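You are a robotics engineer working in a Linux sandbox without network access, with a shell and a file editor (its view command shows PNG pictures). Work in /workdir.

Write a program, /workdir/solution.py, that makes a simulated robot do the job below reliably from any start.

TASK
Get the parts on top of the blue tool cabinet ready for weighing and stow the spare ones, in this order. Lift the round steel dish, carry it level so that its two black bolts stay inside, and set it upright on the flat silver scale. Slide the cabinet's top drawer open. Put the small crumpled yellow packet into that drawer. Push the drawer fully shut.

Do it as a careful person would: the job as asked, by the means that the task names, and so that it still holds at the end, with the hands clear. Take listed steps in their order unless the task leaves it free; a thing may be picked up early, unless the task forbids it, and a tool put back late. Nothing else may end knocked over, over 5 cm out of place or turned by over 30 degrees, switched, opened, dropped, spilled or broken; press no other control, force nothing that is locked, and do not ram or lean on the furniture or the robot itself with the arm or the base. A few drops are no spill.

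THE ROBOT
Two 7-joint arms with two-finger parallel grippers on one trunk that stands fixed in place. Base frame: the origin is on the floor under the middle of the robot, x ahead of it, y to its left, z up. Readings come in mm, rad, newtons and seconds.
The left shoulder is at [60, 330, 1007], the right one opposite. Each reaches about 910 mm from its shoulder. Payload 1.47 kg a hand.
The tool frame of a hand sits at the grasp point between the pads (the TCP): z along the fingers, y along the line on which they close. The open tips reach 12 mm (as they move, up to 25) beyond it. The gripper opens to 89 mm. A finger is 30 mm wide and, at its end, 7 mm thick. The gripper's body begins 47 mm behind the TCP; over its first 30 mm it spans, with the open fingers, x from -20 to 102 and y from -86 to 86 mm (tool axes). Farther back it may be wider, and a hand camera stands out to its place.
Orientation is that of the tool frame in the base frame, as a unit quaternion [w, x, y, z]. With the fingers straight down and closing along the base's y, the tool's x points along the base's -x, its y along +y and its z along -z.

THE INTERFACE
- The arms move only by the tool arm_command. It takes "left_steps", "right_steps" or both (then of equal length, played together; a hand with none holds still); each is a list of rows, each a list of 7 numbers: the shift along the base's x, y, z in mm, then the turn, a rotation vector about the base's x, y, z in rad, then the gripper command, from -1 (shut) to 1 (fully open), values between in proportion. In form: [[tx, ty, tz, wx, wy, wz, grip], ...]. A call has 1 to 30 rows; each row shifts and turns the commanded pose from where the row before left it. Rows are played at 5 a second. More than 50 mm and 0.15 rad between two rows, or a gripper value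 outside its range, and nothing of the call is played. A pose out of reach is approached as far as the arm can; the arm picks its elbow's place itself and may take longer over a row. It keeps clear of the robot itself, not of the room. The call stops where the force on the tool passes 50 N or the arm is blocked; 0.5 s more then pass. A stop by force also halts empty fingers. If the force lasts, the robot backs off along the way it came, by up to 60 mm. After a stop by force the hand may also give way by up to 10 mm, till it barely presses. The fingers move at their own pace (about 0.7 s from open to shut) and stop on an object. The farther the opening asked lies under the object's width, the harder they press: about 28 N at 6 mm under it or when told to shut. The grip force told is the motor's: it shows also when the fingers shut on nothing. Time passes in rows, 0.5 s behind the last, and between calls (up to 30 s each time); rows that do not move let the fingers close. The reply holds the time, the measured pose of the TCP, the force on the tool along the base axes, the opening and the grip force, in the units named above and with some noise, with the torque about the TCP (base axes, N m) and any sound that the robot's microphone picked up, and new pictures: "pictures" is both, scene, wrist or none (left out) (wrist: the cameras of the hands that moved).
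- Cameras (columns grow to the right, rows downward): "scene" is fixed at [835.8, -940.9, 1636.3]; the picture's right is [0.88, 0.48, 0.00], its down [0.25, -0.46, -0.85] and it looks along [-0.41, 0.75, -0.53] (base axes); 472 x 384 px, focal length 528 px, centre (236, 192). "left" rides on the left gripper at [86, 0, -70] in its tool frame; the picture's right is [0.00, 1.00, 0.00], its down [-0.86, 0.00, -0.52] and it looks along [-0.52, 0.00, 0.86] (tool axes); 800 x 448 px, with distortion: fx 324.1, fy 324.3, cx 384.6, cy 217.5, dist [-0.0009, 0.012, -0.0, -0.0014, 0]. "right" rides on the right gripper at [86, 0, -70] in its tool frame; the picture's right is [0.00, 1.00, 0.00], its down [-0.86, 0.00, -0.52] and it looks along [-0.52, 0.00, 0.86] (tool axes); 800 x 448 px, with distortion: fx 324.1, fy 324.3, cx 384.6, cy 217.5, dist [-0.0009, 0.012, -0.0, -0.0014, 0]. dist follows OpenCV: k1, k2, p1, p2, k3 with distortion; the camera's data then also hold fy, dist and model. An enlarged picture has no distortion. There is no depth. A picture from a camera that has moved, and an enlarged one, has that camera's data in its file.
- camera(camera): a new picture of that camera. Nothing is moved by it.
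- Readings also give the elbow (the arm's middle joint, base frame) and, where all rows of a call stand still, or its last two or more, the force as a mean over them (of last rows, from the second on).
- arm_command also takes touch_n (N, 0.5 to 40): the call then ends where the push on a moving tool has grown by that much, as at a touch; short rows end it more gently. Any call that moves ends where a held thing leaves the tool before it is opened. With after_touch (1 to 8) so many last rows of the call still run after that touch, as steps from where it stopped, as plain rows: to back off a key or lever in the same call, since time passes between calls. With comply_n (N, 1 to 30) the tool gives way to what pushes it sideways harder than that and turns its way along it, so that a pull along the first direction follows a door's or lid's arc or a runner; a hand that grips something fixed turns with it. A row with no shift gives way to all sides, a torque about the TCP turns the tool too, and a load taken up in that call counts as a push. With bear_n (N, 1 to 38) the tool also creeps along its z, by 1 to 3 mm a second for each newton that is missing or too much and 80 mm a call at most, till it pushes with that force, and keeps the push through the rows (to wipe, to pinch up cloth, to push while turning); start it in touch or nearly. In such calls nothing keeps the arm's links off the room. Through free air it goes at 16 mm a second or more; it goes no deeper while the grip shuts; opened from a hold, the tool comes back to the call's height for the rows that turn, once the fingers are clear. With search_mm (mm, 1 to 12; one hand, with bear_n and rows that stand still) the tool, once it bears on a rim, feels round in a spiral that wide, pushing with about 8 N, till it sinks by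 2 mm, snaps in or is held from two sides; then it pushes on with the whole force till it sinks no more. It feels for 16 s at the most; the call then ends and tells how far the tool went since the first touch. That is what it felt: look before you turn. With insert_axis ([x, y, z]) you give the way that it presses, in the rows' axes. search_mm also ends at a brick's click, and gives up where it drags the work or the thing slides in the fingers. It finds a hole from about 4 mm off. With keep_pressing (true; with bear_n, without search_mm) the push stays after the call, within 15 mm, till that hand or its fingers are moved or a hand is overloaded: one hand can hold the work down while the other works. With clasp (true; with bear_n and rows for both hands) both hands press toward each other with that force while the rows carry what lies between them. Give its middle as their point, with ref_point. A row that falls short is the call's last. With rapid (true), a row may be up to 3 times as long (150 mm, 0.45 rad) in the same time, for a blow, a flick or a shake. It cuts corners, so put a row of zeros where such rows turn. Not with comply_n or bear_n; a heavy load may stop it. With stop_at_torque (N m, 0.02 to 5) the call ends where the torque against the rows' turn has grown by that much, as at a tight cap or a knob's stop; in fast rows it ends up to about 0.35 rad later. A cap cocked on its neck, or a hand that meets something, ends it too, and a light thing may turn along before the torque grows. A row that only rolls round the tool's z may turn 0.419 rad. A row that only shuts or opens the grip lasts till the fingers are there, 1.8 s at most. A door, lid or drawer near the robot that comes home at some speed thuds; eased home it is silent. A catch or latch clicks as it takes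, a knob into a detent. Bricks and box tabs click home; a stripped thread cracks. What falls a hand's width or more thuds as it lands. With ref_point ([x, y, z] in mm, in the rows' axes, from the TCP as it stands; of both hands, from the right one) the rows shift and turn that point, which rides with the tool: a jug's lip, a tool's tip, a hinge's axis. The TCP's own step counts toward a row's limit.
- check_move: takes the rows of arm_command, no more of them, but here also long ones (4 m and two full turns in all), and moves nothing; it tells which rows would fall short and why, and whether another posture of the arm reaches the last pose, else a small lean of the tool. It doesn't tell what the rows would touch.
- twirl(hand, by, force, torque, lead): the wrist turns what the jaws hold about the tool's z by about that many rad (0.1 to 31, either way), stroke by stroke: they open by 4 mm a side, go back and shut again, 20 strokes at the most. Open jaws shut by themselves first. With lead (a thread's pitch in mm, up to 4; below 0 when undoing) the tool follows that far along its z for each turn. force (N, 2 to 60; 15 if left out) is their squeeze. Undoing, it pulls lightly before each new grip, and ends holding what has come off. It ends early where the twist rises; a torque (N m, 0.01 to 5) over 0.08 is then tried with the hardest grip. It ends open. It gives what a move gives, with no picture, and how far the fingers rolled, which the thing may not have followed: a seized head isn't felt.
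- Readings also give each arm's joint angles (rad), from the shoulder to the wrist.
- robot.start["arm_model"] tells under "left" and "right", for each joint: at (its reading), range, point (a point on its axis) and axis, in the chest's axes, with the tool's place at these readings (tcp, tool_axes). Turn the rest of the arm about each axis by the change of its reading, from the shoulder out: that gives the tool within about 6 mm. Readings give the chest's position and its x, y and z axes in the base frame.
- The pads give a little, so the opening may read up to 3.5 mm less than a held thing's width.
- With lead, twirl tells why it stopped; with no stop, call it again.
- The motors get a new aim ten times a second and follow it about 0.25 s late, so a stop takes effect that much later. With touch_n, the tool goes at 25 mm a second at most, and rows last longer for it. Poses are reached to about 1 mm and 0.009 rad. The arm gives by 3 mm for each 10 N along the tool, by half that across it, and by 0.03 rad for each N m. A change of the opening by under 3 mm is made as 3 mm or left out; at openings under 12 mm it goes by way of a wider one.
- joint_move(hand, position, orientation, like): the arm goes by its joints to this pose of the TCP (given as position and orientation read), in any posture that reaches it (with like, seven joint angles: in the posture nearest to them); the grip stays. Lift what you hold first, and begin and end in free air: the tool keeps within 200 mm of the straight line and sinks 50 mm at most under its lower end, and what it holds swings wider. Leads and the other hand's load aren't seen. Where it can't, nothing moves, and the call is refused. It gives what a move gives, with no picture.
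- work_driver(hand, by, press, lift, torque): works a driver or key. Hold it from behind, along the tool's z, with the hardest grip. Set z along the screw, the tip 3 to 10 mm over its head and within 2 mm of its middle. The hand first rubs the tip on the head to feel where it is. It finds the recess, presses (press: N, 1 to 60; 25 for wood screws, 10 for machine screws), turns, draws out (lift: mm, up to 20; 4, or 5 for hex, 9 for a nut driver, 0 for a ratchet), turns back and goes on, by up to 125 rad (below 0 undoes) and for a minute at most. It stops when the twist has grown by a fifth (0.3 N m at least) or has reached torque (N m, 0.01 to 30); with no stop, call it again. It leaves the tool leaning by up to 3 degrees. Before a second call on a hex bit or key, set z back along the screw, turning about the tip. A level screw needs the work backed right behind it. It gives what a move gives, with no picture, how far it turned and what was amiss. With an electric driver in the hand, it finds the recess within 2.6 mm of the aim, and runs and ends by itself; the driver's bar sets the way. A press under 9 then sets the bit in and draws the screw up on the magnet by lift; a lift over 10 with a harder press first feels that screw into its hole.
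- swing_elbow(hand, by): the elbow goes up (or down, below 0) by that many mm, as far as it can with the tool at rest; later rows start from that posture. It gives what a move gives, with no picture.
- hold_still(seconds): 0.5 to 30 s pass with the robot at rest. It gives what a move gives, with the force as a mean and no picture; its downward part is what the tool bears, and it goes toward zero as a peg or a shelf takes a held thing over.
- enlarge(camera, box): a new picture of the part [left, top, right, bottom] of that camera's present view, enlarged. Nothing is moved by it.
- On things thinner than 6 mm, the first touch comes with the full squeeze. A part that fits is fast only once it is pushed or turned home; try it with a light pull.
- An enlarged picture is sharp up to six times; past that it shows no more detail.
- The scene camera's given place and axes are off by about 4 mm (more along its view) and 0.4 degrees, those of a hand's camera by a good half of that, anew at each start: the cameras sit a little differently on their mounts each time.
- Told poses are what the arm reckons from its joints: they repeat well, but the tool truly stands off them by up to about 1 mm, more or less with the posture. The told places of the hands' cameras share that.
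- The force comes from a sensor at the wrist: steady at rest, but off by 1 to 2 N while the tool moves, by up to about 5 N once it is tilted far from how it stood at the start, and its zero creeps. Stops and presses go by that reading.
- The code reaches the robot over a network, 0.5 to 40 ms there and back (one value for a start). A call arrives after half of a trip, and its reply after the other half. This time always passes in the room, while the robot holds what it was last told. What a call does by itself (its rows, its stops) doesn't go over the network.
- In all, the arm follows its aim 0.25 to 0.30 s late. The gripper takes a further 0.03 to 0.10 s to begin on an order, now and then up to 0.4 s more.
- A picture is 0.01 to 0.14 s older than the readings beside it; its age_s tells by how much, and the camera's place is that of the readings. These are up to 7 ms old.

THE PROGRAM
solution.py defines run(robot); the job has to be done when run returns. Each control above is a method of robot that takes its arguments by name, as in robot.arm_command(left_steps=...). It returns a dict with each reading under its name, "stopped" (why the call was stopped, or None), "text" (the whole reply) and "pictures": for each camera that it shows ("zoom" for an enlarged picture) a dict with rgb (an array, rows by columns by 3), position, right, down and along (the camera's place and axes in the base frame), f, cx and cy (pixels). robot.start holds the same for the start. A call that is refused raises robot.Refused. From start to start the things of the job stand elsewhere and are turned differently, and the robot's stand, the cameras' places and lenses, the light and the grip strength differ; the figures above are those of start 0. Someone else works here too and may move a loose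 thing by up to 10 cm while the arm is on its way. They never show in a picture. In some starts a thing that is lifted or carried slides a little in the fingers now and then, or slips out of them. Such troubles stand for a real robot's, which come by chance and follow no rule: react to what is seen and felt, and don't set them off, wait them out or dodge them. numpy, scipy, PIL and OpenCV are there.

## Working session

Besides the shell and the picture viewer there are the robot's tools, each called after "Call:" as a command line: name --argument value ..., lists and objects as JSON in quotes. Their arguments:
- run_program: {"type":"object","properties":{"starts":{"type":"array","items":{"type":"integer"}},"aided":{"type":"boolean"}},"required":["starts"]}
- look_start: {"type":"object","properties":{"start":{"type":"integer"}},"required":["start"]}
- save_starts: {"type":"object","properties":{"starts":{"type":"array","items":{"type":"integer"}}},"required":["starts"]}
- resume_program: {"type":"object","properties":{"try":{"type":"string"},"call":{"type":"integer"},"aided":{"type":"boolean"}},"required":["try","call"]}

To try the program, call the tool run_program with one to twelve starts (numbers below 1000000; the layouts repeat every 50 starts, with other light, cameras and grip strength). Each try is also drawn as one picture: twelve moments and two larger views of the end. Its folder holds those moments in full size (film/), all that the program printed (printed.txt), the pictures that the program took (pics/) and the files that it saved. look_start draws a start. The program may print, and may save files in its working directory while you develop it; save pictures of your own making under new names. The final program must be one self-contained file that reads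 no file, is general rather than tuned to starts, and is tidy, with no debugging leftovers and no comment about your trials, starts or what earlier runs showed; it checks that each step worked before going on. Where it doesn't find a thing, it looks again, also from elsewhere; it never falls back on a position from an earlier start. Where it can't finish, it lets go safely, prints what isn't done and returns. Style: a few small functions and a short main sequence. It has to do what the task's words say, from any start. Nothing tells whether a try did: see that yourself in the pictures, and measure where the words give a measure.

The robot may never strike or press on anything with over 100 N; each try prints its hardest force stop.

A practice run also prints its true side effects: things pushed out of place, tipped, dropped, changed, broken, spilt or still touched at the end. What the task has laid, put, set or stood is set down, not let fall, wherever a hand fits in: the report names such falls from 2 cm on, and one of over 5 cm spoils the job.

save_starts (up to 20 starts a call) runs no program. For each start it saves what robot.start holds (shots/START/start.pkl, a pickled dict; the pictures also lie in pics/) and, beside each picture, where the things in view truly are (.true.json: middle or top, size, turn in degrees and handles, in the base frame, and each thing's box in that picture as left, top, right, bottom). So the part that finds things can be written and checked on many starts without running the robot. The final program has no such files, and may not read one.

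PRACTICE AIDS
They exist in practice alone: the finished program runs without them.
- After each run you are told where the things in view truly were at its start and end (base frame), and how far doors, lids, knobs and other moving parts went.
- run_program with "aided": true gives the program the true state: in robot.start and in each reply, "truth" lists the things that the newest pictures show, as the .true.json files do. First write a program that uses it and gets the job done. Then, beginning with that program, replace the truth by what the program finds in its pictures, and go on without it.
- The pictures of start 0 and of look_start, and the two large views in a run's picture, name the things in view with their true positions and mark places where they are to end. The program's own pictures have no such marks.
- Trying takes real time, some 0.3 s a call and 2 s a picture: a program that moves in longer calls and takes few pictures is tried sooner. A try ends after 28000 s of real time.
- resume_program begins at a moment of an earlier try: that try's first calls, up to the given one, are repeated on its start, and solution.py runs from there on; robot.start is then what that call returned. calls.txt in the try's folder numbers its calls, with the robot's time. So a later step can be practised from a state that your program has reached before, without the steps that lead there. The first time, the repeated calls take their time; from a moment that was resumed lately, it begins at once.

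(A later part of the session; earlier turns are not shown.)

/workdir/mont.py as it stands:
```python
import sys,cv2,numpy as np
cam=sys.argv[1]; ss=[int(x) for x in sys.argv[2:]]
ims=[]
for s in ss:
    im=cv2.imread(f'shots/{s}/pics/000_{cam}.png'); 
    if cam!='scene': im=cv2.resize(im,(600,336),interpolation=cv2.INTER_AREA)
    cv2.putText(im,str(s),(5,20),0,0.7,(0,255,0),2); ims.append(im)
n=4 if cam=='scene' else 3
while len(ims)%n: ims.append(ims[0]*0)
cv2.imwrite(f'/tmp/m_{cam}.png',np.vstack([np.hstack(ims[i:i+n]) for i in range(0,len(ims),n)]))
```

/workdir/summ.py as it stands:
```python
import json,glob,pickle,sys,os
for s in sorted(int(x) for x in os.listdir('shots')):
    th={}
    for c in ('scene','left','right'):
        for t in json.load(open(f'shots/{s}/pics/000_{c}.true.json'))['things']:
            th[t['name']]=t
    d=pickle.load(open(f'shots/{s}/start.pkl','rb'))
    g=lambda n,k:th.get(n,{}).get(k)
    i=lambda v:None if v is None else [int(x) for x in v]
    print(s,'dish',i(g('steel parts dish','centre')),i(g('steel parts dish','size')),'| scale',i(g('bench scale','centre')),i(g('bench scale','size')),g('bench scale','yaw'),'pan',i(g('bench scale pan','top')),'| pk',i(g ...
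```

```bash
cd /workdir; python3 summ.py | tail -20; python3 - <<'E'
import pickle,numpy as np
for s in range(40):
    d=pickle.load(open(f'shots/{s}/start.pkl','rb'))
    p=d['pictures']
    print(s,d['left_position'],d['left_orientation'],d['right_position'],d['right_orientation'],p['scene']['position'],p['scene']['f'],p['left']['f'],p['left']['rgb'].shape, p['scene']['rgb'].shape)
for s in range(40):
    d=pickle.load(open(f'shots/{s}/start.pkl','rb'))
    print(s,d['left_joint angles'],d['right_joint angles'])
E
python3 mont.py scene 20 21 22 23 24 25 26 27 28 29 30 31 32 33 34 35 36 37 38 39
```

```text
20 dish [737, -130, 977] [120, 117, 34] | scale None None None pan [699, 80, 978] | pk [613, 229, 979] [44, 52, 38] -61.0 | h [506, -50, 912] [-1.0, 0.0, 0.0] [0.0, 375.0] chest 1007.0 []
21 dish [663, -180, 977] [120, 117, 34] | scale [644, 30, 969] [170, 220, 18] 90.0 pan [626, 30, 978] | pk [802, 92, 979] [44, 52, 38] -51.0 | h [506, -100, 912] [-1.0, 0.0, 0.0] [0.0, 375.0] chest 1007.1 ['bench scale tare button']
22 dish [715, -130, 977] [120, 117, 34] | scale None None None pan [677, 80, 978] | pk [650, 205, 979] [44, 52, 38] 97.0 | h [556, -50, 912] [-1.0, 0.0, 0.0] [0.0, 375.0] chest 1007.0 []
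23 dish [772, -130, 977] [120, 117, 34] | scale None None None pan [734, 80, 978] | pk [682, 252, 979] [44, 52, 38] -33.0 | h [556, -50, 912] [-1.0, 0.0, 0.0] [0.0, 375.0] chest 1006.9 []
24 dish [668, -130, 977] [120, 117, 34] | scale None None None pan [630, 80, 978] | pk [602, 251, 979] [44, 52, 38] -123.0 | h [506, -50, 912] [-1.0, 0.0, 0.0] [0.0, 375.0] chest 1007.0 []
25 dish [666, -130, 977] [120, 117, 34] | scale [646, 80, 969] [170, 220, 18] 90.0 pan [628, 80, 978] | pk [645, 231, 979] [44, 52, 38] -145.0 | h [506, -50, 912] [-1.0, 0.0, 0.0] [0.0, 375.0] chest 1007.1 ['bench scale tare button']
26 dish [737, -130, 977] [120, 117, 34] | scale None None None pan [699, 80, 978] | pk [889, 154, 979] [44, 52, 38] 66.0 | h [506, -50, 912] [-1.0, 0.0, 0.0] [0.0, 375.0] chest 1007.0 []
27 dish [780, -130, 977] [120, 117, 34] | scale None None None pan [742, 80, 978] | pk [908, 230, 979] [44, 52, 38] -7.0 | h [556, -50, 912] [-1.0, 0.0, 0.0] [0.0, 375.0] chest 1007.0 []
28 dish [647, 392, 977] [120, 117, 34] | scale [484, 527, 969] [170, 220, 18] 135.0 pan [472, 514, 978] | pk [301, 578, 979] [44, 52, 38] -141.0 | h [429, 287, 912] [-0.71, -0.71, 0.0] [0.0, 375.0] chest 1007.1 ['bench scale tare button']
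29 dish [732, -130, 977] [120, 117, 34] | scale [712, 80, 969] [170, 220, 18] 90.0 pan [694, 80, 978] | pk [817, 237, 979] [44, 52, 38] -119.0 | h [506, -50, 912] [-1.0, 0.0, 0.0] [0.0, 375.0] chest 1006.9 []
30 dish [700, -109, 977] [120, 117, 34] | scale [680, 101, 969] [170, 220, 18] 90.0 pan [662, 101, 978] | pk [749, 230, 979] [44, 52, 38] 175.0 | h [506, -50, 912] [-1.0, 0.0, 0.0] [0.0, 375.0] chest 1007.1 []
31 dish [700, -108, 977] [120, 117, 34] | scale [680, 102, 969] [170, 220, 18] 90.0 pan [662, 102, 978] | pk [734, 254, 979] [44, 52, 38] -73.0 | h [506, -50, 912] [-1.0, 0.0, 0.0] [0.0, 375.0] chest 1007.1 []
32 dish [725, -180, 977] [120, 117, 34] | scale None None None pan [687, 30, 978] | pk [579, 194, 979] [44, 52, 38] 97.0 | h [506, -100, 912] [-1.0, 0.0, 0.0] [0.0, 375.0] chest 1007.1 []
33 dish [428, -612, 977] [120, 117, 34] | scale [562, -449, 969] [170, 220, 18] 45.0 pan [549, -436, 978] | pk [675, -371, 979] [44, 52, 38] 158.0 | h [322, -393, 912] [-0.71, 0.71, 0.0] [0.0, 375.0] chest 1007.1 []
34 dish [787, -180, 977] [120, 117, 34] | scale None None None pan [749, 30, 978] | pk [810, 167, 979] [44, 52, 38] -52.0 | h [556, -100, 912] [-1.0, 0.0, 0.0] [0.0, 375.0] chest 1007.2 []
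35 dish [716, -130, 977] [120, 117, 34] | scale [696, 80, 969] [170, 220, 18] 90.0 pan [678, 80, 978] | pk [857, 171, 979] [44, 52, 38] -38.0 | h [556, -50, 912] [-1.0, 0.0, 0.0] [0.0, 375.0] chest 1006.8 []
36 dish [394, -578, 977] [120, 117, 34] | scale [528, -415, 969] [170, 220, 18] 45.0 pan [515, -402, 978] | pk [711, -354, 979] [44, 52, 38] -148.0 | h [322, -393, 912] [-0.71, 0.71, 0.0] [0.0, 375.0] chest 1007.0 []
37 dish [720, -130, 977] [120, 117, 34] | scale [700, 80, 969] [170, 220, 18] 90.0 pan [682, 80, 978] | pk [858, 222, 979] [44, 52, 38] -89.0 | h [506, -50, 912] [-1.0, 0.0, 0.0] [0.0, 375.0] chest 1006.9 []
38 dish [739, -80, 977] [120, 117, 34] | scale None None None pan [701, 130, 978] | pk [660, 305, 979] [44, 52, 38] -125.0 | h [506, 0, 912] [-1.0, 0.0, 0.0] [0.0, 375.0] chest 1006.9 []
39 dish [662, -130, 977] [120, 117, 34] | scale [645, 80, 969] [170, 220, 18] 90.0 pan [627, 80, 978] | pk [730, 217, 979] [44, 52, 38] -129.0 | h [506, -50, 912] [-1.0, 0.0, 0.0] [0.0, 375.0] chest 1006.9 ['bench scale tare button']
0 [362.0, 150.5, 1223.2] [0.0, -0.001, 1.0, 0.0] [340.3, -193.1, 1265.0] [0.001, 0.0, 1.0, -0.001] [ 835.8 -940.9 1636.3] 527.5 324.1 (448, 800, 3) (384, 472, 3)
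1 [368.6, 132.9, 1228.6] [0.0, -0.001, 1.0, 0.0] [362.2, -149.5, 1247.6] [-0.001, 0.0, 1.0, 0.004] [ 844.4 -720.2 1847.8] 527.5 324.1 (448, 800, 3) (384, 472, 3)
2 [344.2, 186.6, 1227.0] [0.0, -0.001, 1.0, 0.0] [276.9, -527.8, 1274.9] [0.0, 0.0, 1.0, 0.0] [ 834.8  545.3 1776.1] 402.4 324.1 (448, 800, 3) (384, 472, 3)
3 [382.4, 260.9, 1204.6] [0.0, -0.001, 1.0, 0.0] [365.6, -140.3, 1247.2] [0.001, 0.0, 1.0, 0.001] [ 715.7 -724.2 1833.4] 481.7 324.1 (448, 800, 3) (384, 472, 3)
4 [369.0, 131.5, 1184.2] [0.001, 0.0, 1.0, 0.0] [353.3, -166.8, 1217.4] [0.0, -0.003, 1.0, 0.0] [ 711.6 -791.8 1862. ] 527.5 324.1 (448, 800, 3) (384, 472, 3)
5 [366.4, 137.4, 1198.5] [0.0, 0.001, 1.0, 0.001] [344.3, -186.6, 1181.3] [0.0, 0.0, 1.0, 0.0] [ 867.9  403.8 1934.9] 520.7 324.1 (448, 800, 3) (384, 472, 3)
6 [358.0, 157.7, 1211.5] [-0.002, -0.001, 1.0, -0.003] [280.1, -155.2, 1279.3] [0.0, 0.0, 1.0, -0.002] [ 754.   668.3 1807.5] 500.9 324.1 (448, 800, 3) (384, 472, 3)
7 [340.1, 193.6, 1269.8] [-0.001, 0.001, 1.0, 0.001] [366.0, -139.5, 1187.5] [0.0, 0.0, 1.0, 0.0] [ 865.3  517.7 1945.9] 527.5 324.1 (448, 800, 3) (384, 472, 3)
8 [285.5, 364.1, 1255.8] [0.0, 0.0, 1.0, 0.0] [313.6, 63.1, 1153.7] [-0.001, 0.0, 1.0, 0.0] [ 696.6 -537.5 1626.1] 464.1 324.1 (448, 800, 3) (384, 472, 3)
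9 [350.5, 174.1, 1250.8] [0.0, 0.0, 1.0, 0.0] [470.9, -642.9, 1191.3] [0.0, 0.0, 1.0, 0.0] [ 876.3 -944.2 1584.4] 512.2 324.1 (448, 800, 3) (384, 472, 3)
10 [318.3, -38.3, 1153.6] [0.0, 0.0, 1.0, 0.0] [309.7, -343.8, 1222.8] [0.0, 0.0, 1.0, 0.001] [1082.8  359.6 2084.4] 527.5 324.1 (448, 800, 3) (384, 472, 3)
11 [363.5, 145.0, 1217.7] [0.0, 0.0, 1.0, 0.0] [275.9, -529.2, 1273.6] [0.0, 0.0, 1.0, 0.0] [ 710.  -928.9 1710.6] 508.6 324.1 (448, 800, 3) (384, 472, 3)
12 [311.6, 75.3, 1255.1] [0.0, -0.001, 1.0, 0.0] [318.0, -228.3, 1271.2] [0.0, -0.001, 1.0, 0.0] [ 278.7  590.9 1849.8] 486.3 324.1 (448, 800, 3) (384, 472, 3)
13 [356.6, 161.1, 1255.7] [0.0, 0.001, 1.0, -0.001] [355.0, -600.8, 1196.4] [0.0, 0.0, 1.0, 0.0] [ 815.9  657.1 1567.5] 454.8 324.1 (448, 800, 3) (384, 472, 3)
14 [348.6, 178.3, 1247.3] [-0.001, 0.001, 1.0, 0.001] [270.5, -534.8, 1278.6] [-0.001, 0.0, 1.0, 0.0] [ 507.6 -832.1 1860.3] 527.5 324.1 (448, 800, 3) (384, 472, 3)
15 [355.2, 164.9, 1214.1] [0.0, 0.0, 1.0, 0.0] [302.7, -104.2, 1264.8] [-0.001, 0.0, 1.0, 0.0] [ 759.  -626.3 1898.5] 518.9 324.1 (448, 800, 3) (384, 472, 3)
16 [365.8, 140.2, 1179.5] [-0.001, -0.002, 1.0, 0.001] [422.1, -272.0, 1199.7] [0.0, 0.0, 1.0, 0.0] [-258.1 -801.5 2114.4] 527.5 324.1 (448, 800, 3) (384, 472, 3)
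17 [350.1, 176.1, 1249.2] [0.001, -0.002, 1.0, -0.001] [301.1, -111.5, 1282.7] [0.0, 0.0, 1.0, -0.001] [ 597.   802.2 1789.5] 527.5 324.1 (448, 800, 3) (384, 472, 3)
18 [363.8, 144.2, 1230.6] [0.0, -0.001, 1.0, 0.001] [334.6, -203.6, 1255.2] [0.0, 0.0, 1.0, -0.001] [ 251.  -708.1 1951.4] 474.5 324.1 (448, 800, 3) (384, 472, 3)
19 [353.9, 165.9, 1183.2] [-0.001, 0.0, 1.0, 0.001] [288.2, -515.4, 1265.3] [0.0, 0.0, 1.0, 0.0] [ 808.8 -845.2 1712.5] 404.3 324.1 (448, 800, 3) (384, 472, 3)
20 [345.6, 183.9, 1241.8] [0.001, 0.0, 1.0, -0.001] [358.2, -157.7, 1200.3] [0.0, -0.001, 1.0, 0.0] [ 618.5 -863.1 1769.1] 489.5 324.1 (448, 800, 3) (384, 472, 3)
21 [380.2, 93.9, 1205.0] [0.0, 0.0, 1.0, 0.0] [320.9, -634.3, 1185.5] [0.0, 0.0, 1.0, 0.0] [  46.2 -792.6 1845.3] 486.5 324.1 (448, 800, 3) (384, 472, 3)
22 [302.4, 106.8, 1264.1] [-0.001, 0.0, 1.0, 0.001] [344.4, -186.5, 1220.5] [0.0, 0.0, 1.0, 0.0] [ 816.6  749.  1733.3] 527.5 324.1 (448, 800, 3) (384, 472, 3)
23 [358.6, 156.9, 1197.7] [0.0, -0.001, 1.0, 0.0] [355.7, -164.6, 1251.1] [0.0, 0.0, 1.0, 0.0] [ 319.2 -972.3 1609.2] 527.5 324.1 (448, 800, 3) (384, 472, 3)
24 [302.5, 105.5, 1261.8] [-0.001, 0.001, 1.0, 0.0] [350.5, -174.6, 1227.7] [0.0, 0.0, 1.0, 0.0] [ 856.5 -617.9 1899.1] 527.5 324.1 (448, 800, 3) (384, 472, 3)
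25 [365.1, 141.6, 1220.9] [0.0, 0.0, 1.0, 0.0] [364.9, -141.9, 1241.6] [0.0, -0.001, 1.0, 0.0] [ 775.2 -852.9 1720.7] 527.5 324.1 (448, 800, 3) (384, 472, 3)
26 [364.8, 142.0, 1248.3] [0.0, 0.0, 1.0, 0.0] [349.2, -606.7, 1182.6] [-0.001, 0.0, 1.0, 0.001] [ 861.7  572.6 1651.5] 390.0 324.1 (448, 800, 3) (384, 472, 3)
27 [299.3, 114.1, 1268.0] [0.0, 0.0, 1.0, 0.0] [355.8, -600.4, 1176.2] [0.0, -0.001, 1.0, 0.0] [ 670.7 -892.6 1799.1] 466.7 324.1 (448, 800, 3) (384, 472, 3)
28 [347.2, 424.4, 1225.7] [0.0, 0.002, 1.0, 0.001] [320.0, 12.6, 1242.1] [-0.001, 0.001, 1.0, -0.001] [1086.   -96.1 1825.4] 526.8 324.1 (448, 800, 3) (384, 472, 3)
29 [346.5, 182.8, 1212.1] [0.001, 0.0, 1.0, -0.001] [356.2, -162.6, 1266.4] [0.0, -0.002, 1.0, 0.0] [ 565.5 -878.9 1760.4] 527.5 324.1 (448, 800, 3) (384, 472, 3)
30 [352.1, 171.1, 1221.7] [0.0, 0.0, 1.0, 0.0] [364.3, -144.4, 1203.7] [-0.001, 0.001, 1.0, -0.001] [ 872.  -701.6 1826.7] 527.5 324.1 (448, 800, 3) (384, 472, 3)
31 [360.6, 151.5, 1242.1] [0.0, 0.0, 1.0, 0.0] [358.6, -157.3, 1233.5] [0.0, 0.0, 1.0, 0.0] [  810.2 -1079.7  1997.7] 527.5 324.1 (448, 800, 3) (384, 472, 3)
32 [309.8, 81.3, 1254.3] [0.0, 0.0, 1.0, 0.0] [332.1, -208.9, 1181.1] [0.0, 0.0, 1.0, 0.0] [ 789.6  630.  1814.1] 526.9 324.1 (448, 800, 3) (384, 472, 3)
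33 [319.9, -15.3, 1196.9] [0.0, 0.0, 1.0, -0.001] [259.1, -384.0, 1264.5] [0.0, 0.0, 1.0, 0.001] [ 713.5  789.7 1837. ] 527.5 324.1 (448, 800, 3) (384, 472, 3)
34 [372.4, 121.5, 1223.4] [0.001, -0.001, 1.0, -0.001] [346.9, -181.4, 1241.4] [0.0, 0.0, 1.0, 0.0] [ 831.9 -861.2 1768.6] 516.9 324.1 (448, 800, 3) (384, 472, 3)
35 [365.7, 139.6, 1175.2] [0.001, 0.001, 1.0, -0.001] [367.0, -136.3, 1251.9] [0.0, 0.0, 1.0, 0.0] [ 348.2  962.7 2080.2] 527.5 324.1 (448, 800, 3) (384, 472, 3)
36 [319.5, -32.8, 1154.3] [0.0, -0.001, 1.0, -0.001] [268.0, -377.4, 1259.8] [0.001, -0.001, 1.0, 0.0] [1307.6  273.  1891.9] 527.5 324.1 (448, 800, 3) (384, 472, 3)
37 [367.6, 135.0, 1248.1] [-0.001, 0.0, 1.0, 0.001] [355.1, -165.3, 1224.7] [0.0, 0.0, 1.0, 0.0] [ 479.3 -865.5 1790.4] 527.5 324.1 (448, 800, 3) (384, 472, 3)
38 [354.6, 166.1, 1246.6] [0.0, 0.0, 1.0, 0.0] [364.5, -144.0, 1175.8] [0.0, 0.0, 1.0, 0.0] [ 674.  -792.1 1771. ] 494.9 324.1 (448, 800, 3) (384, 472, 3)
39 [367.2, 135.8, 1206.8] [0.0, 0.0, 1.0, 0.0] [348.2, -179.0, 1187.7] [0.001, 0.0, 1.0, 0.0] [ 682.5 -746.1 1871.2] 527.5 324.1 (448, 800, 3) (384, 472, 3)
0 [1.126, -0.33, -0.422, 1.585, -0.138, 1.857, -2.457] [1.239, -0.403, -0.487, 1.475, -0.208, 2.019, -2.447]
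1 [0.939, -0.246, -0.286, 1.517, -0.072, 1.861, -2.501] [1.131, -0.279, -0.44, 1.463, -0.119, 1.929, -2.477]
2 [1.011, -0.424, -0.351, 1.651, -0.148, 1.887, -2.498] [-0.913, -0.365, 0.108, 1.47, 0.044, 2.033, 2.347]
3 [1.415, -0.621, -0.693, 1.702, -0.407, 1.916, -2.464] [1.021, -0.239, -0.356, 1.442, -0.087, 1.922, -2.499]
4 [0.983, -0.318, -0.312, 1.716, -0.098, 1.728, -2.471] [1.241, -0.419, -0.489, 1.649, -0.201, 1.862, -2.416]
5 [0.979, -0.314, -0.312, 1.669, -0.098, 1.773, -2.482] [1.183, -0.534, -0.452, 1.845, -0.23, 1.78, -2.403]
6 [1.223, -0.394, -0.483, 1.655, -0.18, 1.834, -2.417] [0.932, -0.393, -0.154, 1.47, -0.07, 2.061, -2.384]
7 [0.932, -0.342, -0.314, 1.45, -0.115, 2.018, -2.557] [1.045, -0.342, -0.361, 1.717, -0.12, 1.745, -2.459]
8 [-1.04, -0.693, 0.372, 1.677, 0.272, 2.107, 2.534] [0.901, 0.012, 0.098, 1.489, 0.0, 1.642, -2.143]
9 [0.949, -0.328, -0.316, 1.506, -0.106, 1.946, -2.531] [-0.443, 0.279, -0.288, 1.04, 0.08, 1.833, 2.443]
10 [0.89, -0.054, 0.066, 1.564, 0.003, 1.632, -2.185] [1.401, -0.92, -0.529, 1.756, -0.506, 2.169, -2.382]
11 [0.895, -0.298, -0.258, 1.6, -0.079, 1.831, -2.513] [-0.84, -0.365, 0.059, 1.477, 0.024, 2.03, 2.367]
12 [0.665, -0.208, 0.099, 1.403, 0.023, 1.946, -2.372] [1.414, -0.559, -0.524, 1.508, -0.312, 2.107, -2.347]
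13 [1.182, -0.305, -0.469, 1.449, -0.147, 1.962, -2.47] [-0.604, -0.173, -0.119, 1.559, -0.019, 1.754, 2.417]
14 [0.962, -0.347, -0.323, 1.532, -0.117, 1.941, -2.527] [-0.799, -0.351, 0.017, 1.447, 0.005, 2.047, 2.361]
15 [1.052, -0.382, -0.374, 1.662, -0.141, 1.838, -2.475] [0.66, -0.269, 0.063, 1.426, 0.019, 1.984, -2.412]
16 [0.895, -0.339, -0.253, 1.752, -0.086, 1.721, -2.494] [1.641, -0.653, -0.866, 1.613, -0.518, 1.939, -2.456]
17 [1.26, -0.384, -0.506, 1.515, -0.197, 1.958, -2.429] [0.812, -0.244, -0.052, 1.339, -0.016, 2.047, -2.389]
18 [1.028, -0.283, -0.356, 1.532, -0.103, 1.874, -2.485] [1.185, -0.452, -0.449, 1.548, -0.211, 1.998, -2.452]
19 [1.04, -0.435, -0.365, 1.798, -0.154, 1.752, -2.463] [-0.873, -0.387, 0.117, 1.522, 0.049, 2.004, 2.398]
20 [1.276, -0.435, -0.504, 1.571, -0.222, 1.946, -2.412] [1.143, -0.4, -0.431, 1.707, -0.168, 1.798, -2.436]
21 [0.714, -0.168, -0.066, 1.529, -0.01, 1.78, -2.496] [-0.73, -0.187, -0.112, 1.607, -0.021, 1.721, 2.299]
22 [0.702, -0.274, 0.03, 1.435, 0.009, 1.984, -2.407] [1.206, -0.473, -0.463, 1.679, -0.215, 1.885, -2.421]
23 [0.927, -0.368, -0.284, 1.717, -0.103, 1.778, -2.503] [1.271, -0.34, -0.522, 1.477, -0.18, 1.957, -2.436]
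24 [0.703, -0.279, 0.03, 1.447, 0.009, 1.976, -2.405] [1.201, -0.415, -0.466, 1.62, -0.192, 1.892, -2.433]
25 [0.913, -0.284, -0.269, 1.576, -0.077, 1.838, -2.508] [1.089, -0.26, -0.403, 1.473, -0.108, 1.908, -2.48]
26 [0.752, -0.223, -0.154, 1.44, -0.037, 1.923, -2.553] [-0.515, -0.194, -0.209, 1.618, -0.04, 1.716, 2.416]
27 [0.74, -0.291, -0.005, 1.436, -0.002, 1.995, -2.405] [-0.752, -0.197, 0.01, 1.646, 0.002, 1.691, 2.398]
28 [-1.155, -0.539, 0.485, 1.688, 0.257, 1.927, 2.499] [0.859, 0.024, 0.065, 1.196, 0.0, 1.923, -2.217]
29 [1.21, -0.478, -0.466, 1.71, -0.216, 1.857, -2.412] [0.97, -0.257, -0.333, 1.393, -0.091, 1.991, -2.534]
30 [1.297, -0.436, -0.52, 1.637, -0.222, 1.881, -2.393] [1.127, -0.344, -0.421, 1.658, -0.143, 1.799, -2.443]
31 [0.778, -0.265, -0.18, 1.496, -0.051, 1.906, -2.553] [1.096, -0.328, -0.405, 1.552, -0.134, 1.89, -2.473]
32 [0.696, -0.225, 0.066, 1.424, 0.016, 1.943, -2.374] [1.141, -0.606, -0.426, 1.892, -0.244, 1.806, -2.416]
33 [0.813, -0.063, 0.105, 1.442, 0.009, 1.761, -2.222] [-1.014, -0.695, 0.29, 1.67, 0.22, 2.136, 2.471]
34 [0.925, -0.222, -0.267, 1.513, -0.059, 1.84, -2.492] [1.265, -0.424, -0.503, 1.567, -0.215, 1.943, -2.419]
35 [0.915, -0.349, -0.265, 1.773, -0.091, 1.702, -2.491] [0.918, -0.206, -0.279, 1.403, -0.061, 1.936, -2.519]
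36 [0.81, -0.068, 0.133, 1.578, 0.01, 1.63, -2.197] [-0.965, -0.689, 0.298, 1.686, 0.222, 2.112, 2.524]
37 [0.974, -0.211, -0.321, 1.415, -0.072, 1.929, -2.508] [1.194, -0.387, -0.464, 1.613, -0.178, 1.874, -2.436]
38 [1.258, -0.354, -0.51, 1.504, -0.183, 1.944, -2.435] [1.07, -0.377, -0.38, 1.778, -0.138, 1.716, -2.447]
39 [0.974, -0.295, -0.309, 1.627, -0.091, 1.796, -2.485] [1.187, -0.501, -0.456, 1.805, -0.218, 1.787, -2.407]
```

View /tmp/m_scene.png

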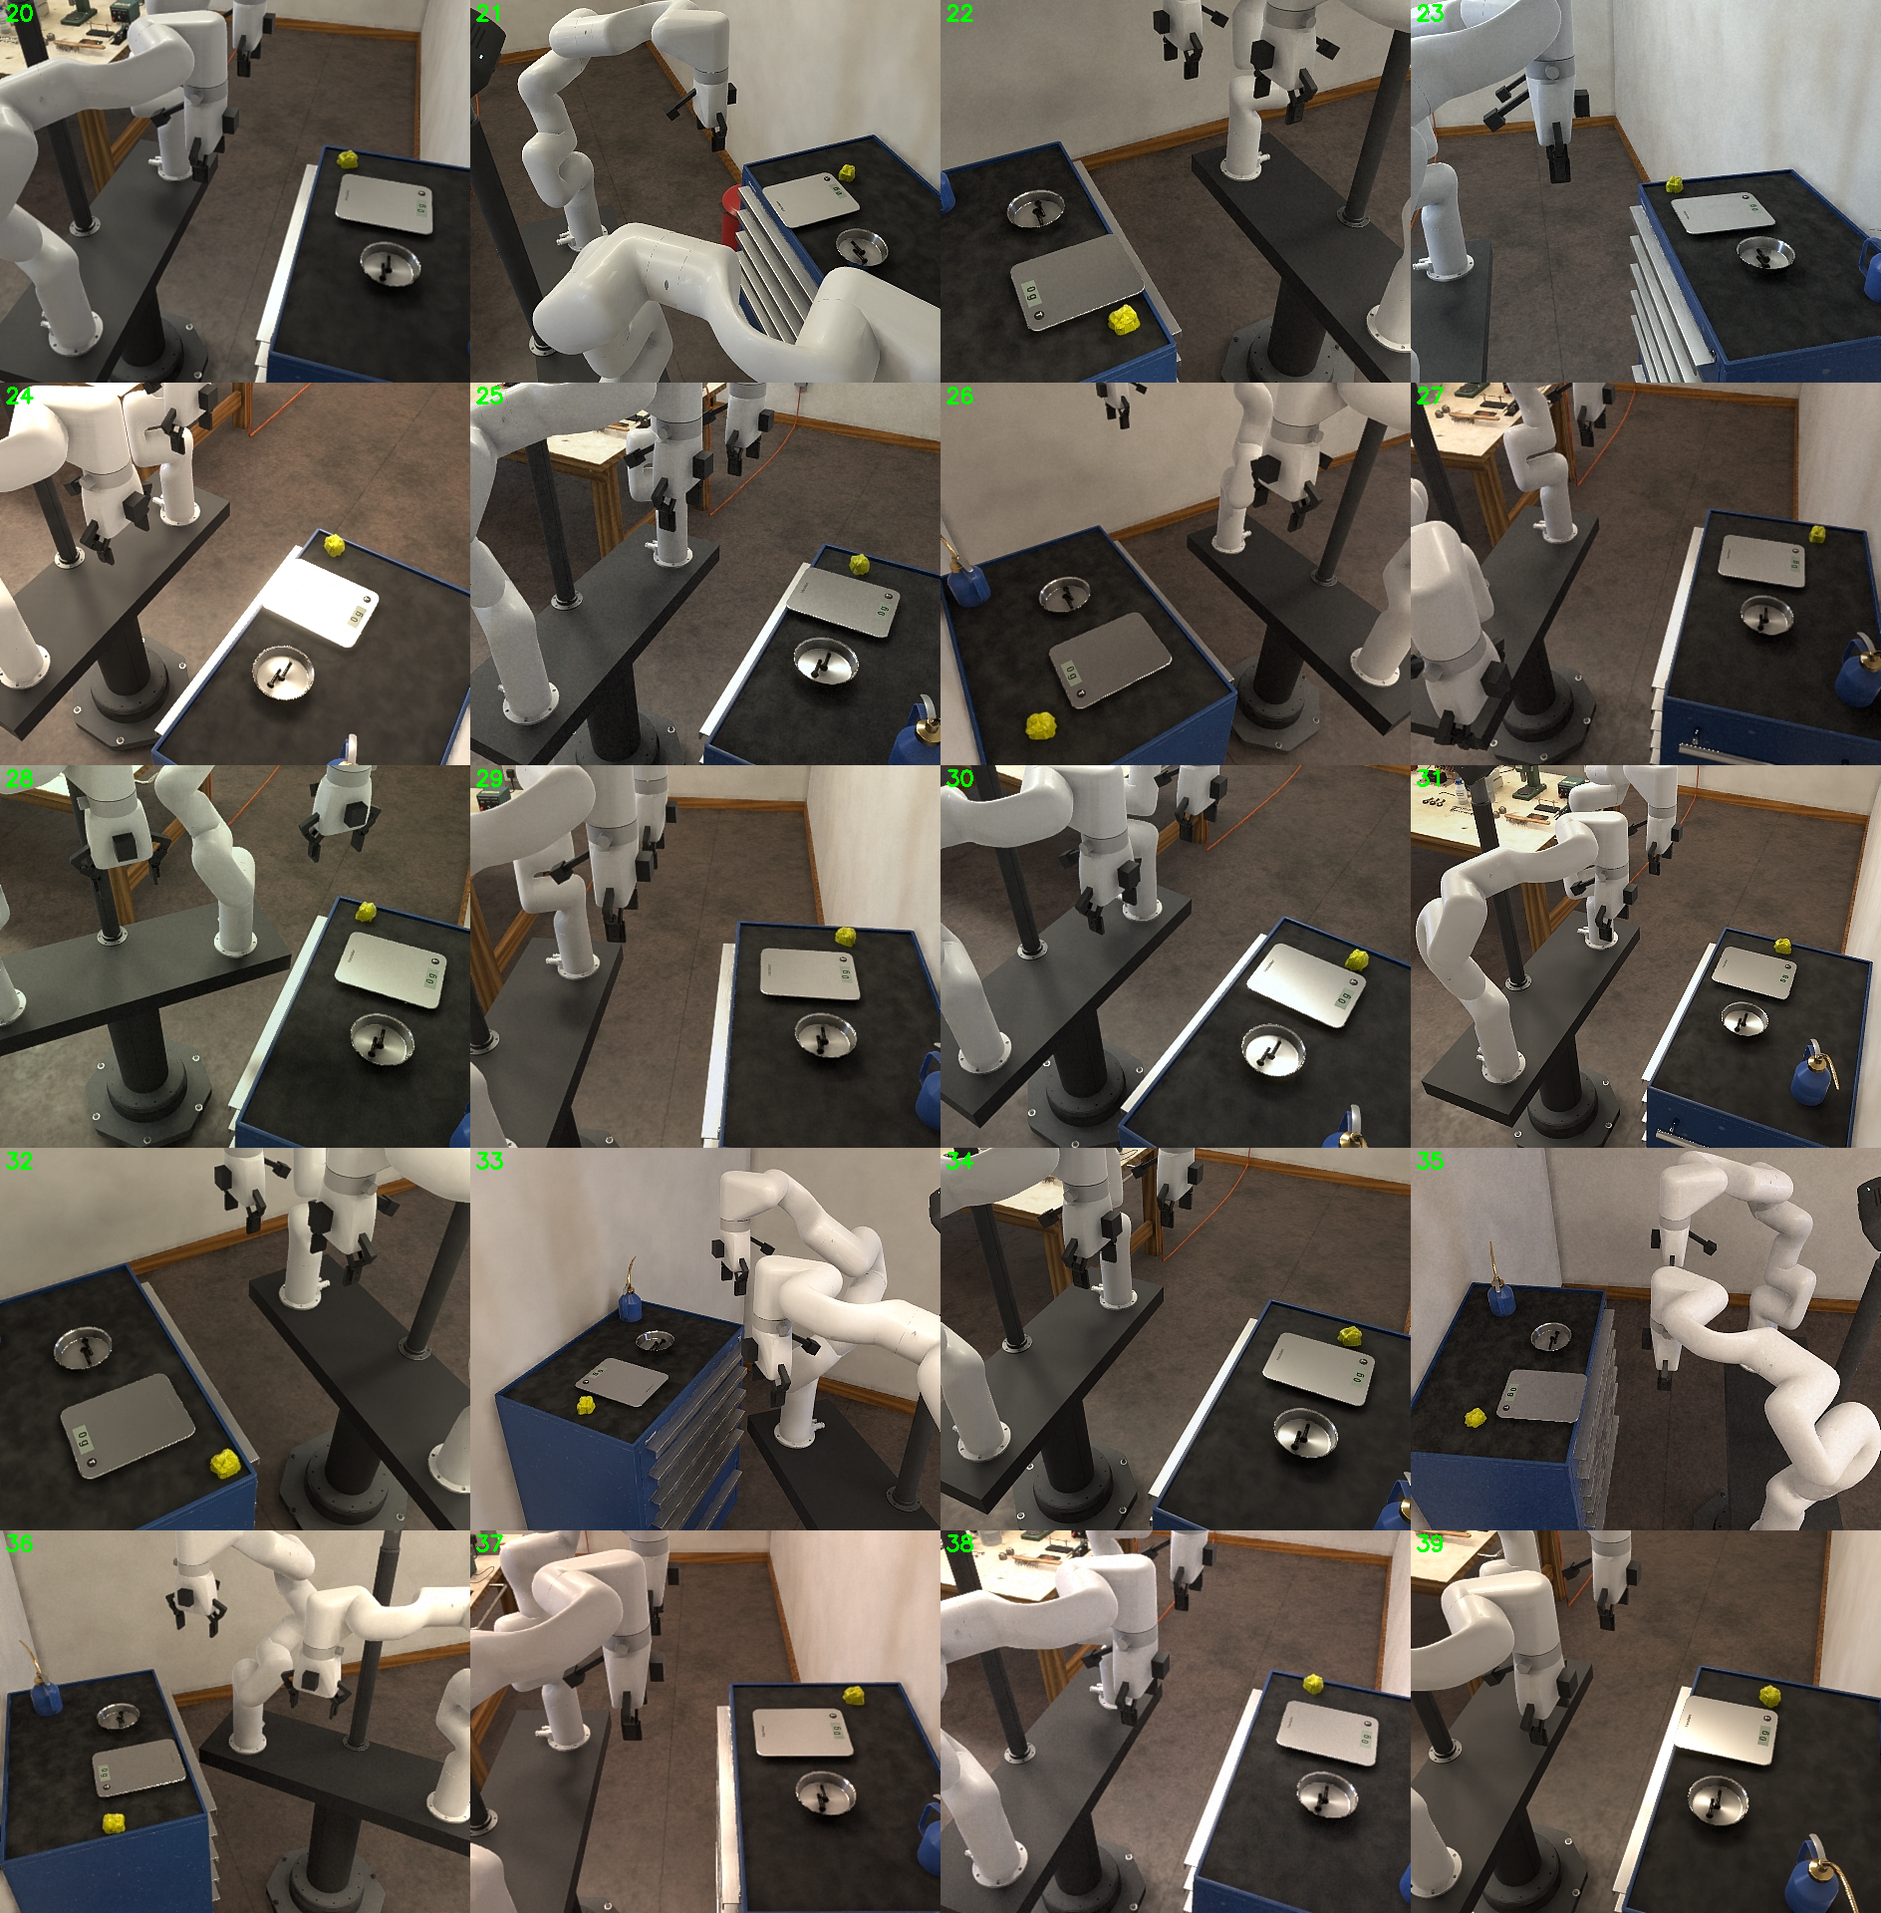

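```bash
mkdir -p /workdir/dev; cd /workdir; cat > dev/lib.py <<'E'
import numpy as np, cv2, pickle
from scipy.spatial.transform import Rotation as Rot

def pose(s, hand):
    w,x,y,z = s[hand+'_orientation']
    return np.array(s[hand+'_position'],float), Rot.from_quat([x,y,z,w])

DOWN = Rot.from_matrix([[-1,0,0],[0,1,0],[0,0,-1]])
def down(yaw=0, pitch=0, roll=0):
    # pitch>0: fingers lean forward (toward +x at yaw 0); roll>0: fingers lean to +y
    return Rot.from_euler('z',yaw,degrees=True)*Rot.from_euler('y',-pitch,degrees=True)*Rot.from_euler('x',roll,degrees=True)*DOWN

class Bot:
    def __init__(s, robot):
        s.r=robot; s.s=robot.start; s.grip={'left':1.0,'right':1.0}; s.n=0
    def rows(s,hand,p,R,step=40,turn=0.12):
        p0,R0=pose(s.s,hand)
        d=(np.array(p,float)-p0) if p is not None else np.zeros(3)
        w=(R*R0.inv()).as_rotvec() if R is not None else np.zeros(3)
        n=int(max(1,np.ceil(np.linalg.norm(d)/step),np.ceil(np.linalg.norm(w)/turn)))
        return [[*map(float,d/n),*map(float,w/n),s.grip[hand]]]*n
    def move(s,hand,p=None,R=None,step=40,turn=0.12,**kw):
        rows=s.rows(hand,p,R,step,turn)
        for i in range(0,len(rows),30):
            s.s=s.r.arm_command(**{hand+'_steps':rows[i:i+30]},**kw)
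            if s.s['stopped']: break
        s.log(hand,'move')
        return s.s
    def setgrip(s,hand,g,n=1,**kw):
        s.grip[hand]=g
        s.s=s.r.arm_command(**{hand+'_steps':[[0,0,0,0,0,0,g]]*n},**kw); s.log(hand,'grip')
    def log(s,hand,tag):
        r=s.s
        print(tag,hand,'t',r['time'],r[hand+'_position'],r[hand+'_orientation'],'F',r[hand+'_contact_force'],'M',r[hand+'_moment'],'w',r[hand+'_gripper_width'],r[hand+'_grip_force'],'q',r[hand+'_joint angles'],'stop',r['stopped'])
    def pic(s,cam,name=None):
        r=s.r.camera(camera=cam); p=r['pictures'][cam]
        if name: pickle.dump(r,open(name+'.pkl','wb'))
        return p
E
cat > dev/ex1.py <<'E'
def run(robot):
    b=Bot(robot)
    print(robot.start.keys())
    print(robot.start.get('truth'))
    b.move('right',[660,-180,1130],down())
    print(b.s['text'])
    b.pic('right','a')
    b.move('right',[580,-180,1030],down(0,35))
    b.pic('right','b')
    b.move('right',[580,-180,1130],down(0,0))
    b.move('right',[470,-180,1000],down(0,0))
    b.pic('right','c')
    b.move('right',[430,-180,920],down(0,45))
    b.pic('right','d')
    b.move('right',[340,-250,1200],down())
    b.move('left',[470,300,1150],down(-90,0))
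    b.move('left',[490,330,1000],down(-90,20))
    b.pic('left','e')
    b.move('left',[490,330,890],down(-90,50))
    r=b.pic('left','f')
    z=robot.enlarge(camera='left',box=[250,120,520,320])
    print(z['text'])
    print(robot.check_move(left_steps=[[0,0,300,0,0,0,1],[600,0,0,0,0,0,1]]))
E
cat dev/lib.py dev/ex1.py > solution.py
```

```text
(no output)
```

Call:
run_program --starts '[0]' --aided true

```text
start 0: the program ran to its end; ended at 18 s after 17 calls; force stops 0; side effects: none; picture: runs/003_start0/film.png
truly, at the start (base frame, mm): steel parts dish middle [676.0, -180.0, 977.0], turned 90.0 degrees; bench scale pan top [638.0, 30.0, 978.0], turned 90.0 degrees; top tool cabinet drawer middle [669.0, -100.0, 872.0], slid to 0.0 (shut 0.0, open 375.0); parts packet middle [585.0, 159.0, 979.0], turned 92.0 degrees; bench scale middle [656.0, 30.0, 969.0], turned 90.0 degrees; black bolt middle [665.0, -192.0, 978.0], turned 92.0 degrees; black bolt middle [676.0, -167.0, 978.0], turned 92.0 degrees
truly, at the end (base frame, mm): steel parts dish middle [676.0, -180.0, 977.0], turned 90.0 degrees; bench scale pan top [638.0, 30.0, 978.0], turned 90.0 degrees; top tool cabinet drawer middle [669.0, -100.0, 872.0], slid to 0.0 (shut 0.0, open 375.0); parts packet middle [585.0, 159.0, 979.0], turned 92.0 degrees; bench scale middle [656.0, 30.0, 969.0], turned 90.0 degrees; bench scale tare button middle [742.0, 85.0, 979.0], slid to -0.0 (shut 0.0, open 2.0); black bolt middle [665.0, -192.0, 978.0], turned 92.0 degrees; black bolt middle [676.0, -167.0, 978.0], turned 92.0 degrees
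truly, parts that move: top tool cabinet drawer slides from 0 (shut) to 375 (open) mm: 0 at the start, 0 to 0 on the way, 0 at the end; bench scale tare button slides from 0 (shut) to 2 (open) mm: -0 at the start, -0 to -0 on the way, -0 at the end; second tool cabinet drawer slides from 0 (shut) to 375 (open) mm: 0 at the start, 0 to 0 on the way, 0 at the end; third tool cabinet drawer slides from 0 (shut) to 375 (open) mm: 0 at the start, 0 to 0 on the way, 0 at the end; fourth tool cabinet drawer slides from 0 (shut) to 375 (open) mm: 0 at the start, 0 to 0 on the way, 0 at the end
] [0.384, -0.001, 0.923, -0.002] F [-0.2, -0.2, -0.1] M [0.01, -0.02, 0.01] w 88.8 0.0 q [0.0, -0.475, 0.328, 2.824, -1.372, 0.106, -1.459] stop None
move right t 13.3 [340.4, -250.2, 1199.7] [0.0, -0.001, 1.0, 0.001] F [0.1, 0.1, -0.2] M [-0.03, 0.01, -0.01] w 88.8 0.0 q [0.757, -0.546, -0.286, 1.834, -0.152, 1.833, -2.67] stop None
move left t 16.4 [446.1, 267.5, 1166.4] [0.001, 0.574, 0.819, 0.0] F [-0.2, 0.1, 0.1] M [-0.01, -0.04, 0.0] w 88.8 0.1 q [2.663, -1.438, -0.417, 1.541, -1.319, 2.712, -3.056] stop None
move left t 17.2 [446.6, 268.5, 1163.5] [0.001, 0.578, 0.816, 0.0] F [0.2, 0.3, 0.0] M [-0.03, 0.02, 0.0] w 88.8 0.1 q [2.676, -1.456, -0.401, 1.55, -1.332, 2.728, -3.058] stop None
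move left t 18.0 [448.8, 271.6, 1151.6] [0.014, 0.582, 0.813, -0.015] F [0.1, 0.0, -0.3] M [0.0, 0.01, 0.0] w 88.8 0.0 q [2.67, -1.518, -0.374, 1.6, -1.34, 2.717, -3.06] stop None
2.24 times; it has an f, cx and cy of its own
{'stopped': None, 'text': "left hand would fall short: row 1, 2 (row 1: the arm would meet the robot's body; short by 299.0 mm and 0.0 rad; no clear posture reaches the last pose from here)", 'left hand would fall short': "row 1, 2 (row 1: the arm would meet the robot's body; short by 299.0 mm and 0.0 rad; no clear posture reaches the last pose from here)", 'truth': [{'name': 'steel parts dish', 'centre': [676.0, -180.0, 977.0], 'size': [120.0, 117.0, 34.0], 'yaw': 90.0, 'tilt': 0, 'foot_top_z': [960.0, 994.0]}, {'name': 'bench scale pan', 'top': [638.0, 30.0, 978.0], 'size': [146.0, 140.0], 'yaw': 90.0}, {'name': 'top tool cabinet drawer', 'centre': [669.0, -100.0, 872.0], 'handles': [[506.0, -100.0, 912.0]], 'moves': 'slides', 'axis': [-1.0, 0.0, 0.0], 'now': 0.0, 'shut_open': [0.0, 375.0]}, {'name': 'parts packet', 'centre': [585.0, 159.0, 979.0], 'size': [44.0, 52.0, 38.0], 'yaw': 92.0, 'tilt': 0, 'foot_top_z': [960.0, 998.0]}, {'name': 'bench scale', 'centre': [656.0, 30.0, 969.0], 'size': [170.0, 220.0, 18.0], 'yaw': 90.0, 'tilt': 0, 'foot_top_z': [960.0, 978.0]}, {'name': 'bench scale tare button', 'centre': [742.0, 85.0, 979.0], 'handles': [[742.0, 85.0, 981.0]], 'moves': 'slides', 'axis': [0.0, 0.0, -1.0], 'now': -0.0, 'shut_open': [0.0, 2.0]}, {'name': 'black bolt', 'centre': [665.0, -192.0, 978.0], 'size': [46.0, 16.0, 14.0], 'yaw': 92.0, 'tilt': 0, 'foot_top_z': [971.0, 985.0]}, {'name': 'black bolt', 'centre': [676.0, -167.0, 978.0], 'size': [46.0, 16.0, 14.0], 'yaw': 92.0, 'tilt': 0, 'foot_top_z': [971.0, 985.0]}], 'pictures': {}}
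```

```bash
cd /workdir/runs/003_start0; ls . pics; cut -c1-260 printed.txt; cat calls.txt | cut -c1-200
```

```text
.:
a.pkl
b.pkl
c.pkl
calls.txt
d.pkl
e.pkl
f.pkl
film
film.png
pics
printed.txt
solution.py

pics:
000_left.json
000_left.png
000_right.json
000_right.png
000_scene.json
000_scene.png
002_right.json
002_right.png
005_right.json
005_right.png
008_right.json
008_right.png
011_right.json
011_right.png
016_left.json
016_left.png
018_left.json
018_left.png
019_zoom.json
019_zoom.png
dict_keys(['stopped', 'text', 'time', 'left_position', 'left_orientation', 'left_contact_force', 'left_moment', 'left_gripper_width', 'left_grip_force', 'left_joint angles', 'left_elbow', 'right_position', 'right_orientation', 'right_contact_force', 'right_mom
[{'name': 'steel parts dish', 'centre': [676.0, -180.0, 977.0], 'size': [120.0, 117.0, 34.0], 'yaw': 90.0, 'tilt': 0, 'foot_top_z': [960.0, 994.0]}, {'name': 'bench scale pan', 'top': [638.0, 30.0, 978.0], 'size': [146.0, 140.0], 'yaw': 90.0}, {'name': 'top to
move right t 3.0 [648.5, -181.2, 1132.1] [0.001, 0.0, 1.0, -0.002] F [0.0, 0.1, 0.1] M [-0.01, 0.0, 0.0] w 88.8 0.0 q [0.374, 0.805, -0.534, 0.4, 0.408, 1.979, -2.988] stop None
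time: 3.0
left_position: [362.0, 150.5, 1223.2]
left_orientation: [0.0, -0.001, 1.0, 0.0]
left_contact_force: [0.0, -0.3, -0.1]
left_moment: [0.05, -0.01, 0.0]
left_gripper_width: 88.8
left_grip_force: 0.1
left_joint angles: [1.126, -0.33, -0.422, 1.583, -0.138, 1.857, -2.457]
left_elbow: [58.0, 384.1, 1299.9]
right_position: [648.5, -181.2, 1132.1]
right_orientation: [0.001, 0.0, 1.0, -0.002]
right_contact_force: [0.0, 0.1, 0.1]
right_moment: [-0.01, 0.0, 0.0]
right_gripper_width: 88.8
right_grip_force: 0.0
right_joint angles: [0.374, 0.805, -0.534, 0.4, 0.408, 1.979, -2.988]
right_elbow: [296.0, -267.0, 1177.9]
right hand out of reach, approached as far as the arm can: row 9 (row 9: the arm is stretched; short by 11.0 mm and 0.0 rad)
right joints allow a turn about the tool's z of: [6.109, -0.175]
chest position: [0.0, -0.0, 1007.0]
chest axes: [[1.0, 0.0, 0.0], [0.0, 1.0, 0.0], [0.0, 0.0, 1.0]]
move right t 5.2 [580.6, -179.5, 1030.0] [0.302, -0.003, 0.953, 0.002] F [0.1, -0.4, -0.3] M [0.04, 0.0, 0.02] w 88.8 0.0 q [0.609, -0.147, -0.286, 2.243, -0.468, 0.492, -2.482] stop None
move right t 7.0 [579.4, -180.5, 1130.4] [-0.002, 0.001, 1.0, 0.001] F [0.2, -0.1, 0.0] M [0.0, 0.02, 0.0] w 88.8 0.1 q [0.552, 0.286, -0.354, 1.223, 0.101, 1.651, -2.923] stop None
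move right t 8.5 [470.6, -180.0, 999.3] [-0.002, 0.001, 1.0, 0.0] F [-0.1, 0.1, 0.2] M [-0.01, 0.0, 0.0] w 88.8 0.1 q [0.641, -0.131, -0.276, 2.084, -0.037, 1.185, -2.759] stop None
move right t 10.8 [429.2, -180.0, 920.5] [0.384, -0.001, 0.923, -0.002] F [-0.2, -0.2, -0.1] M [0.01, -0.02, 0.01] w 88.8 0.0 q [0.0, -0.475, 0.328, 2.824, -1.372, 0.106, -1.459] stop None
move right t 13.3 [340.4, -250.2, 1199.7] [0.0, -0.001, 1.0, 0.001] F [0.1, 0.1, -0.2] M [-0.03, 0.01, -0.01] w 88.8 0.0 q [0.757, -0.546, -0.286, 1.834, -0.152, 1.833, -2.67] stop None
move left t 16.4 [446.1, 267.5, 1166.4] [0.001, 0.574, 0.819, 0.0] F [-0.2, 0.1, 0.1] M [-0.01, -0.04, 0.0] w 88.8 0.1 q [2.663, -1.438, -0.417, 1.541, -1.319, 2.712, -3.056] stop None
move left t 17.2 [446.6, 268.5, 1163.5] [0.001, 0.578, 0.816, 0.0] F [0.2, 0.3, 0.0] M [-0.03, 0.02, 0.0] w 88.8 0.1 q [2.676, -1.456, -0.401, 1.55, -1.332, 2.728, -3.058] stop None
move left t 18.0 [448.8, 271.6, 1151.6] [0.014, 0.582, 0.813, -0.015] F [0.1, 0.0, -0.3] M [0.0, 0.01, 0.0] w 88.8 0.0 q [2.67, -1.518, -0.374, 1.6, -1.34, 2.717, -3.06] stop None
2.24 times; it has an f, cx and cy of its own
{'stopped': None, 'text': "left hand would fall short: row 1, 2 (row 1: the arm would meet the robot's body; short by 299.0 mm and 0.0 rad; no clear posture reaches the last pose from here)", 'left hand would fall short': "row 1, 2 (row 1: the arm would meet t
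1 3.0 s arm_command
2 3.1 s camera
3 5.2 s arm_command
4 5.2 s camera
5 7.0 s arm_command
6 8.5 s arm_command
7 8.6 s camera
8 10.8 s arm_command
9 10.8 s camera
10 13.3 s arm_command
11 16.4 s arm_command
12 17.2 s arm_command
13 17.2 s camera
14 18.0 s arm_command
15 18.1 s camera
16 18.1 s enlarge
17 18.2 s check_move
```

View /workdir/runs/003_start0/film.png

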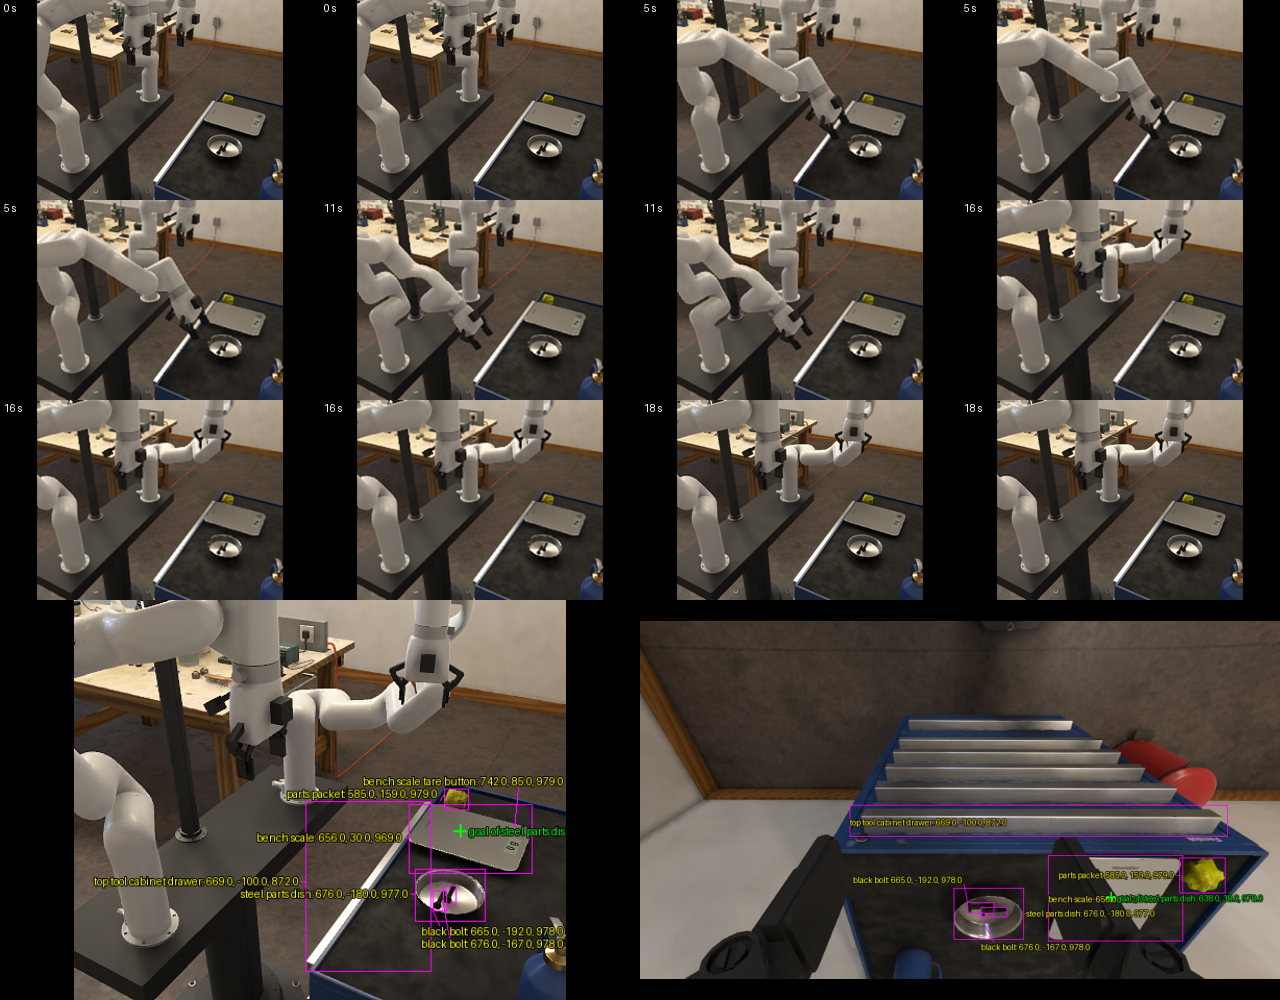

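```bash
cd /workdir/runs/003_start0/pics; python3 -c "
import cv2,numpy as np
a=[cv2.imread(f) for f in ['002_right.png','005_right.png','008_right.png','011_right.png']]
cv2.imwrite('/tmp/a.png',np.vstack([np.hstack(a[:2]),np.hstack(a[2:])]))"
```

```text
(no output)
```

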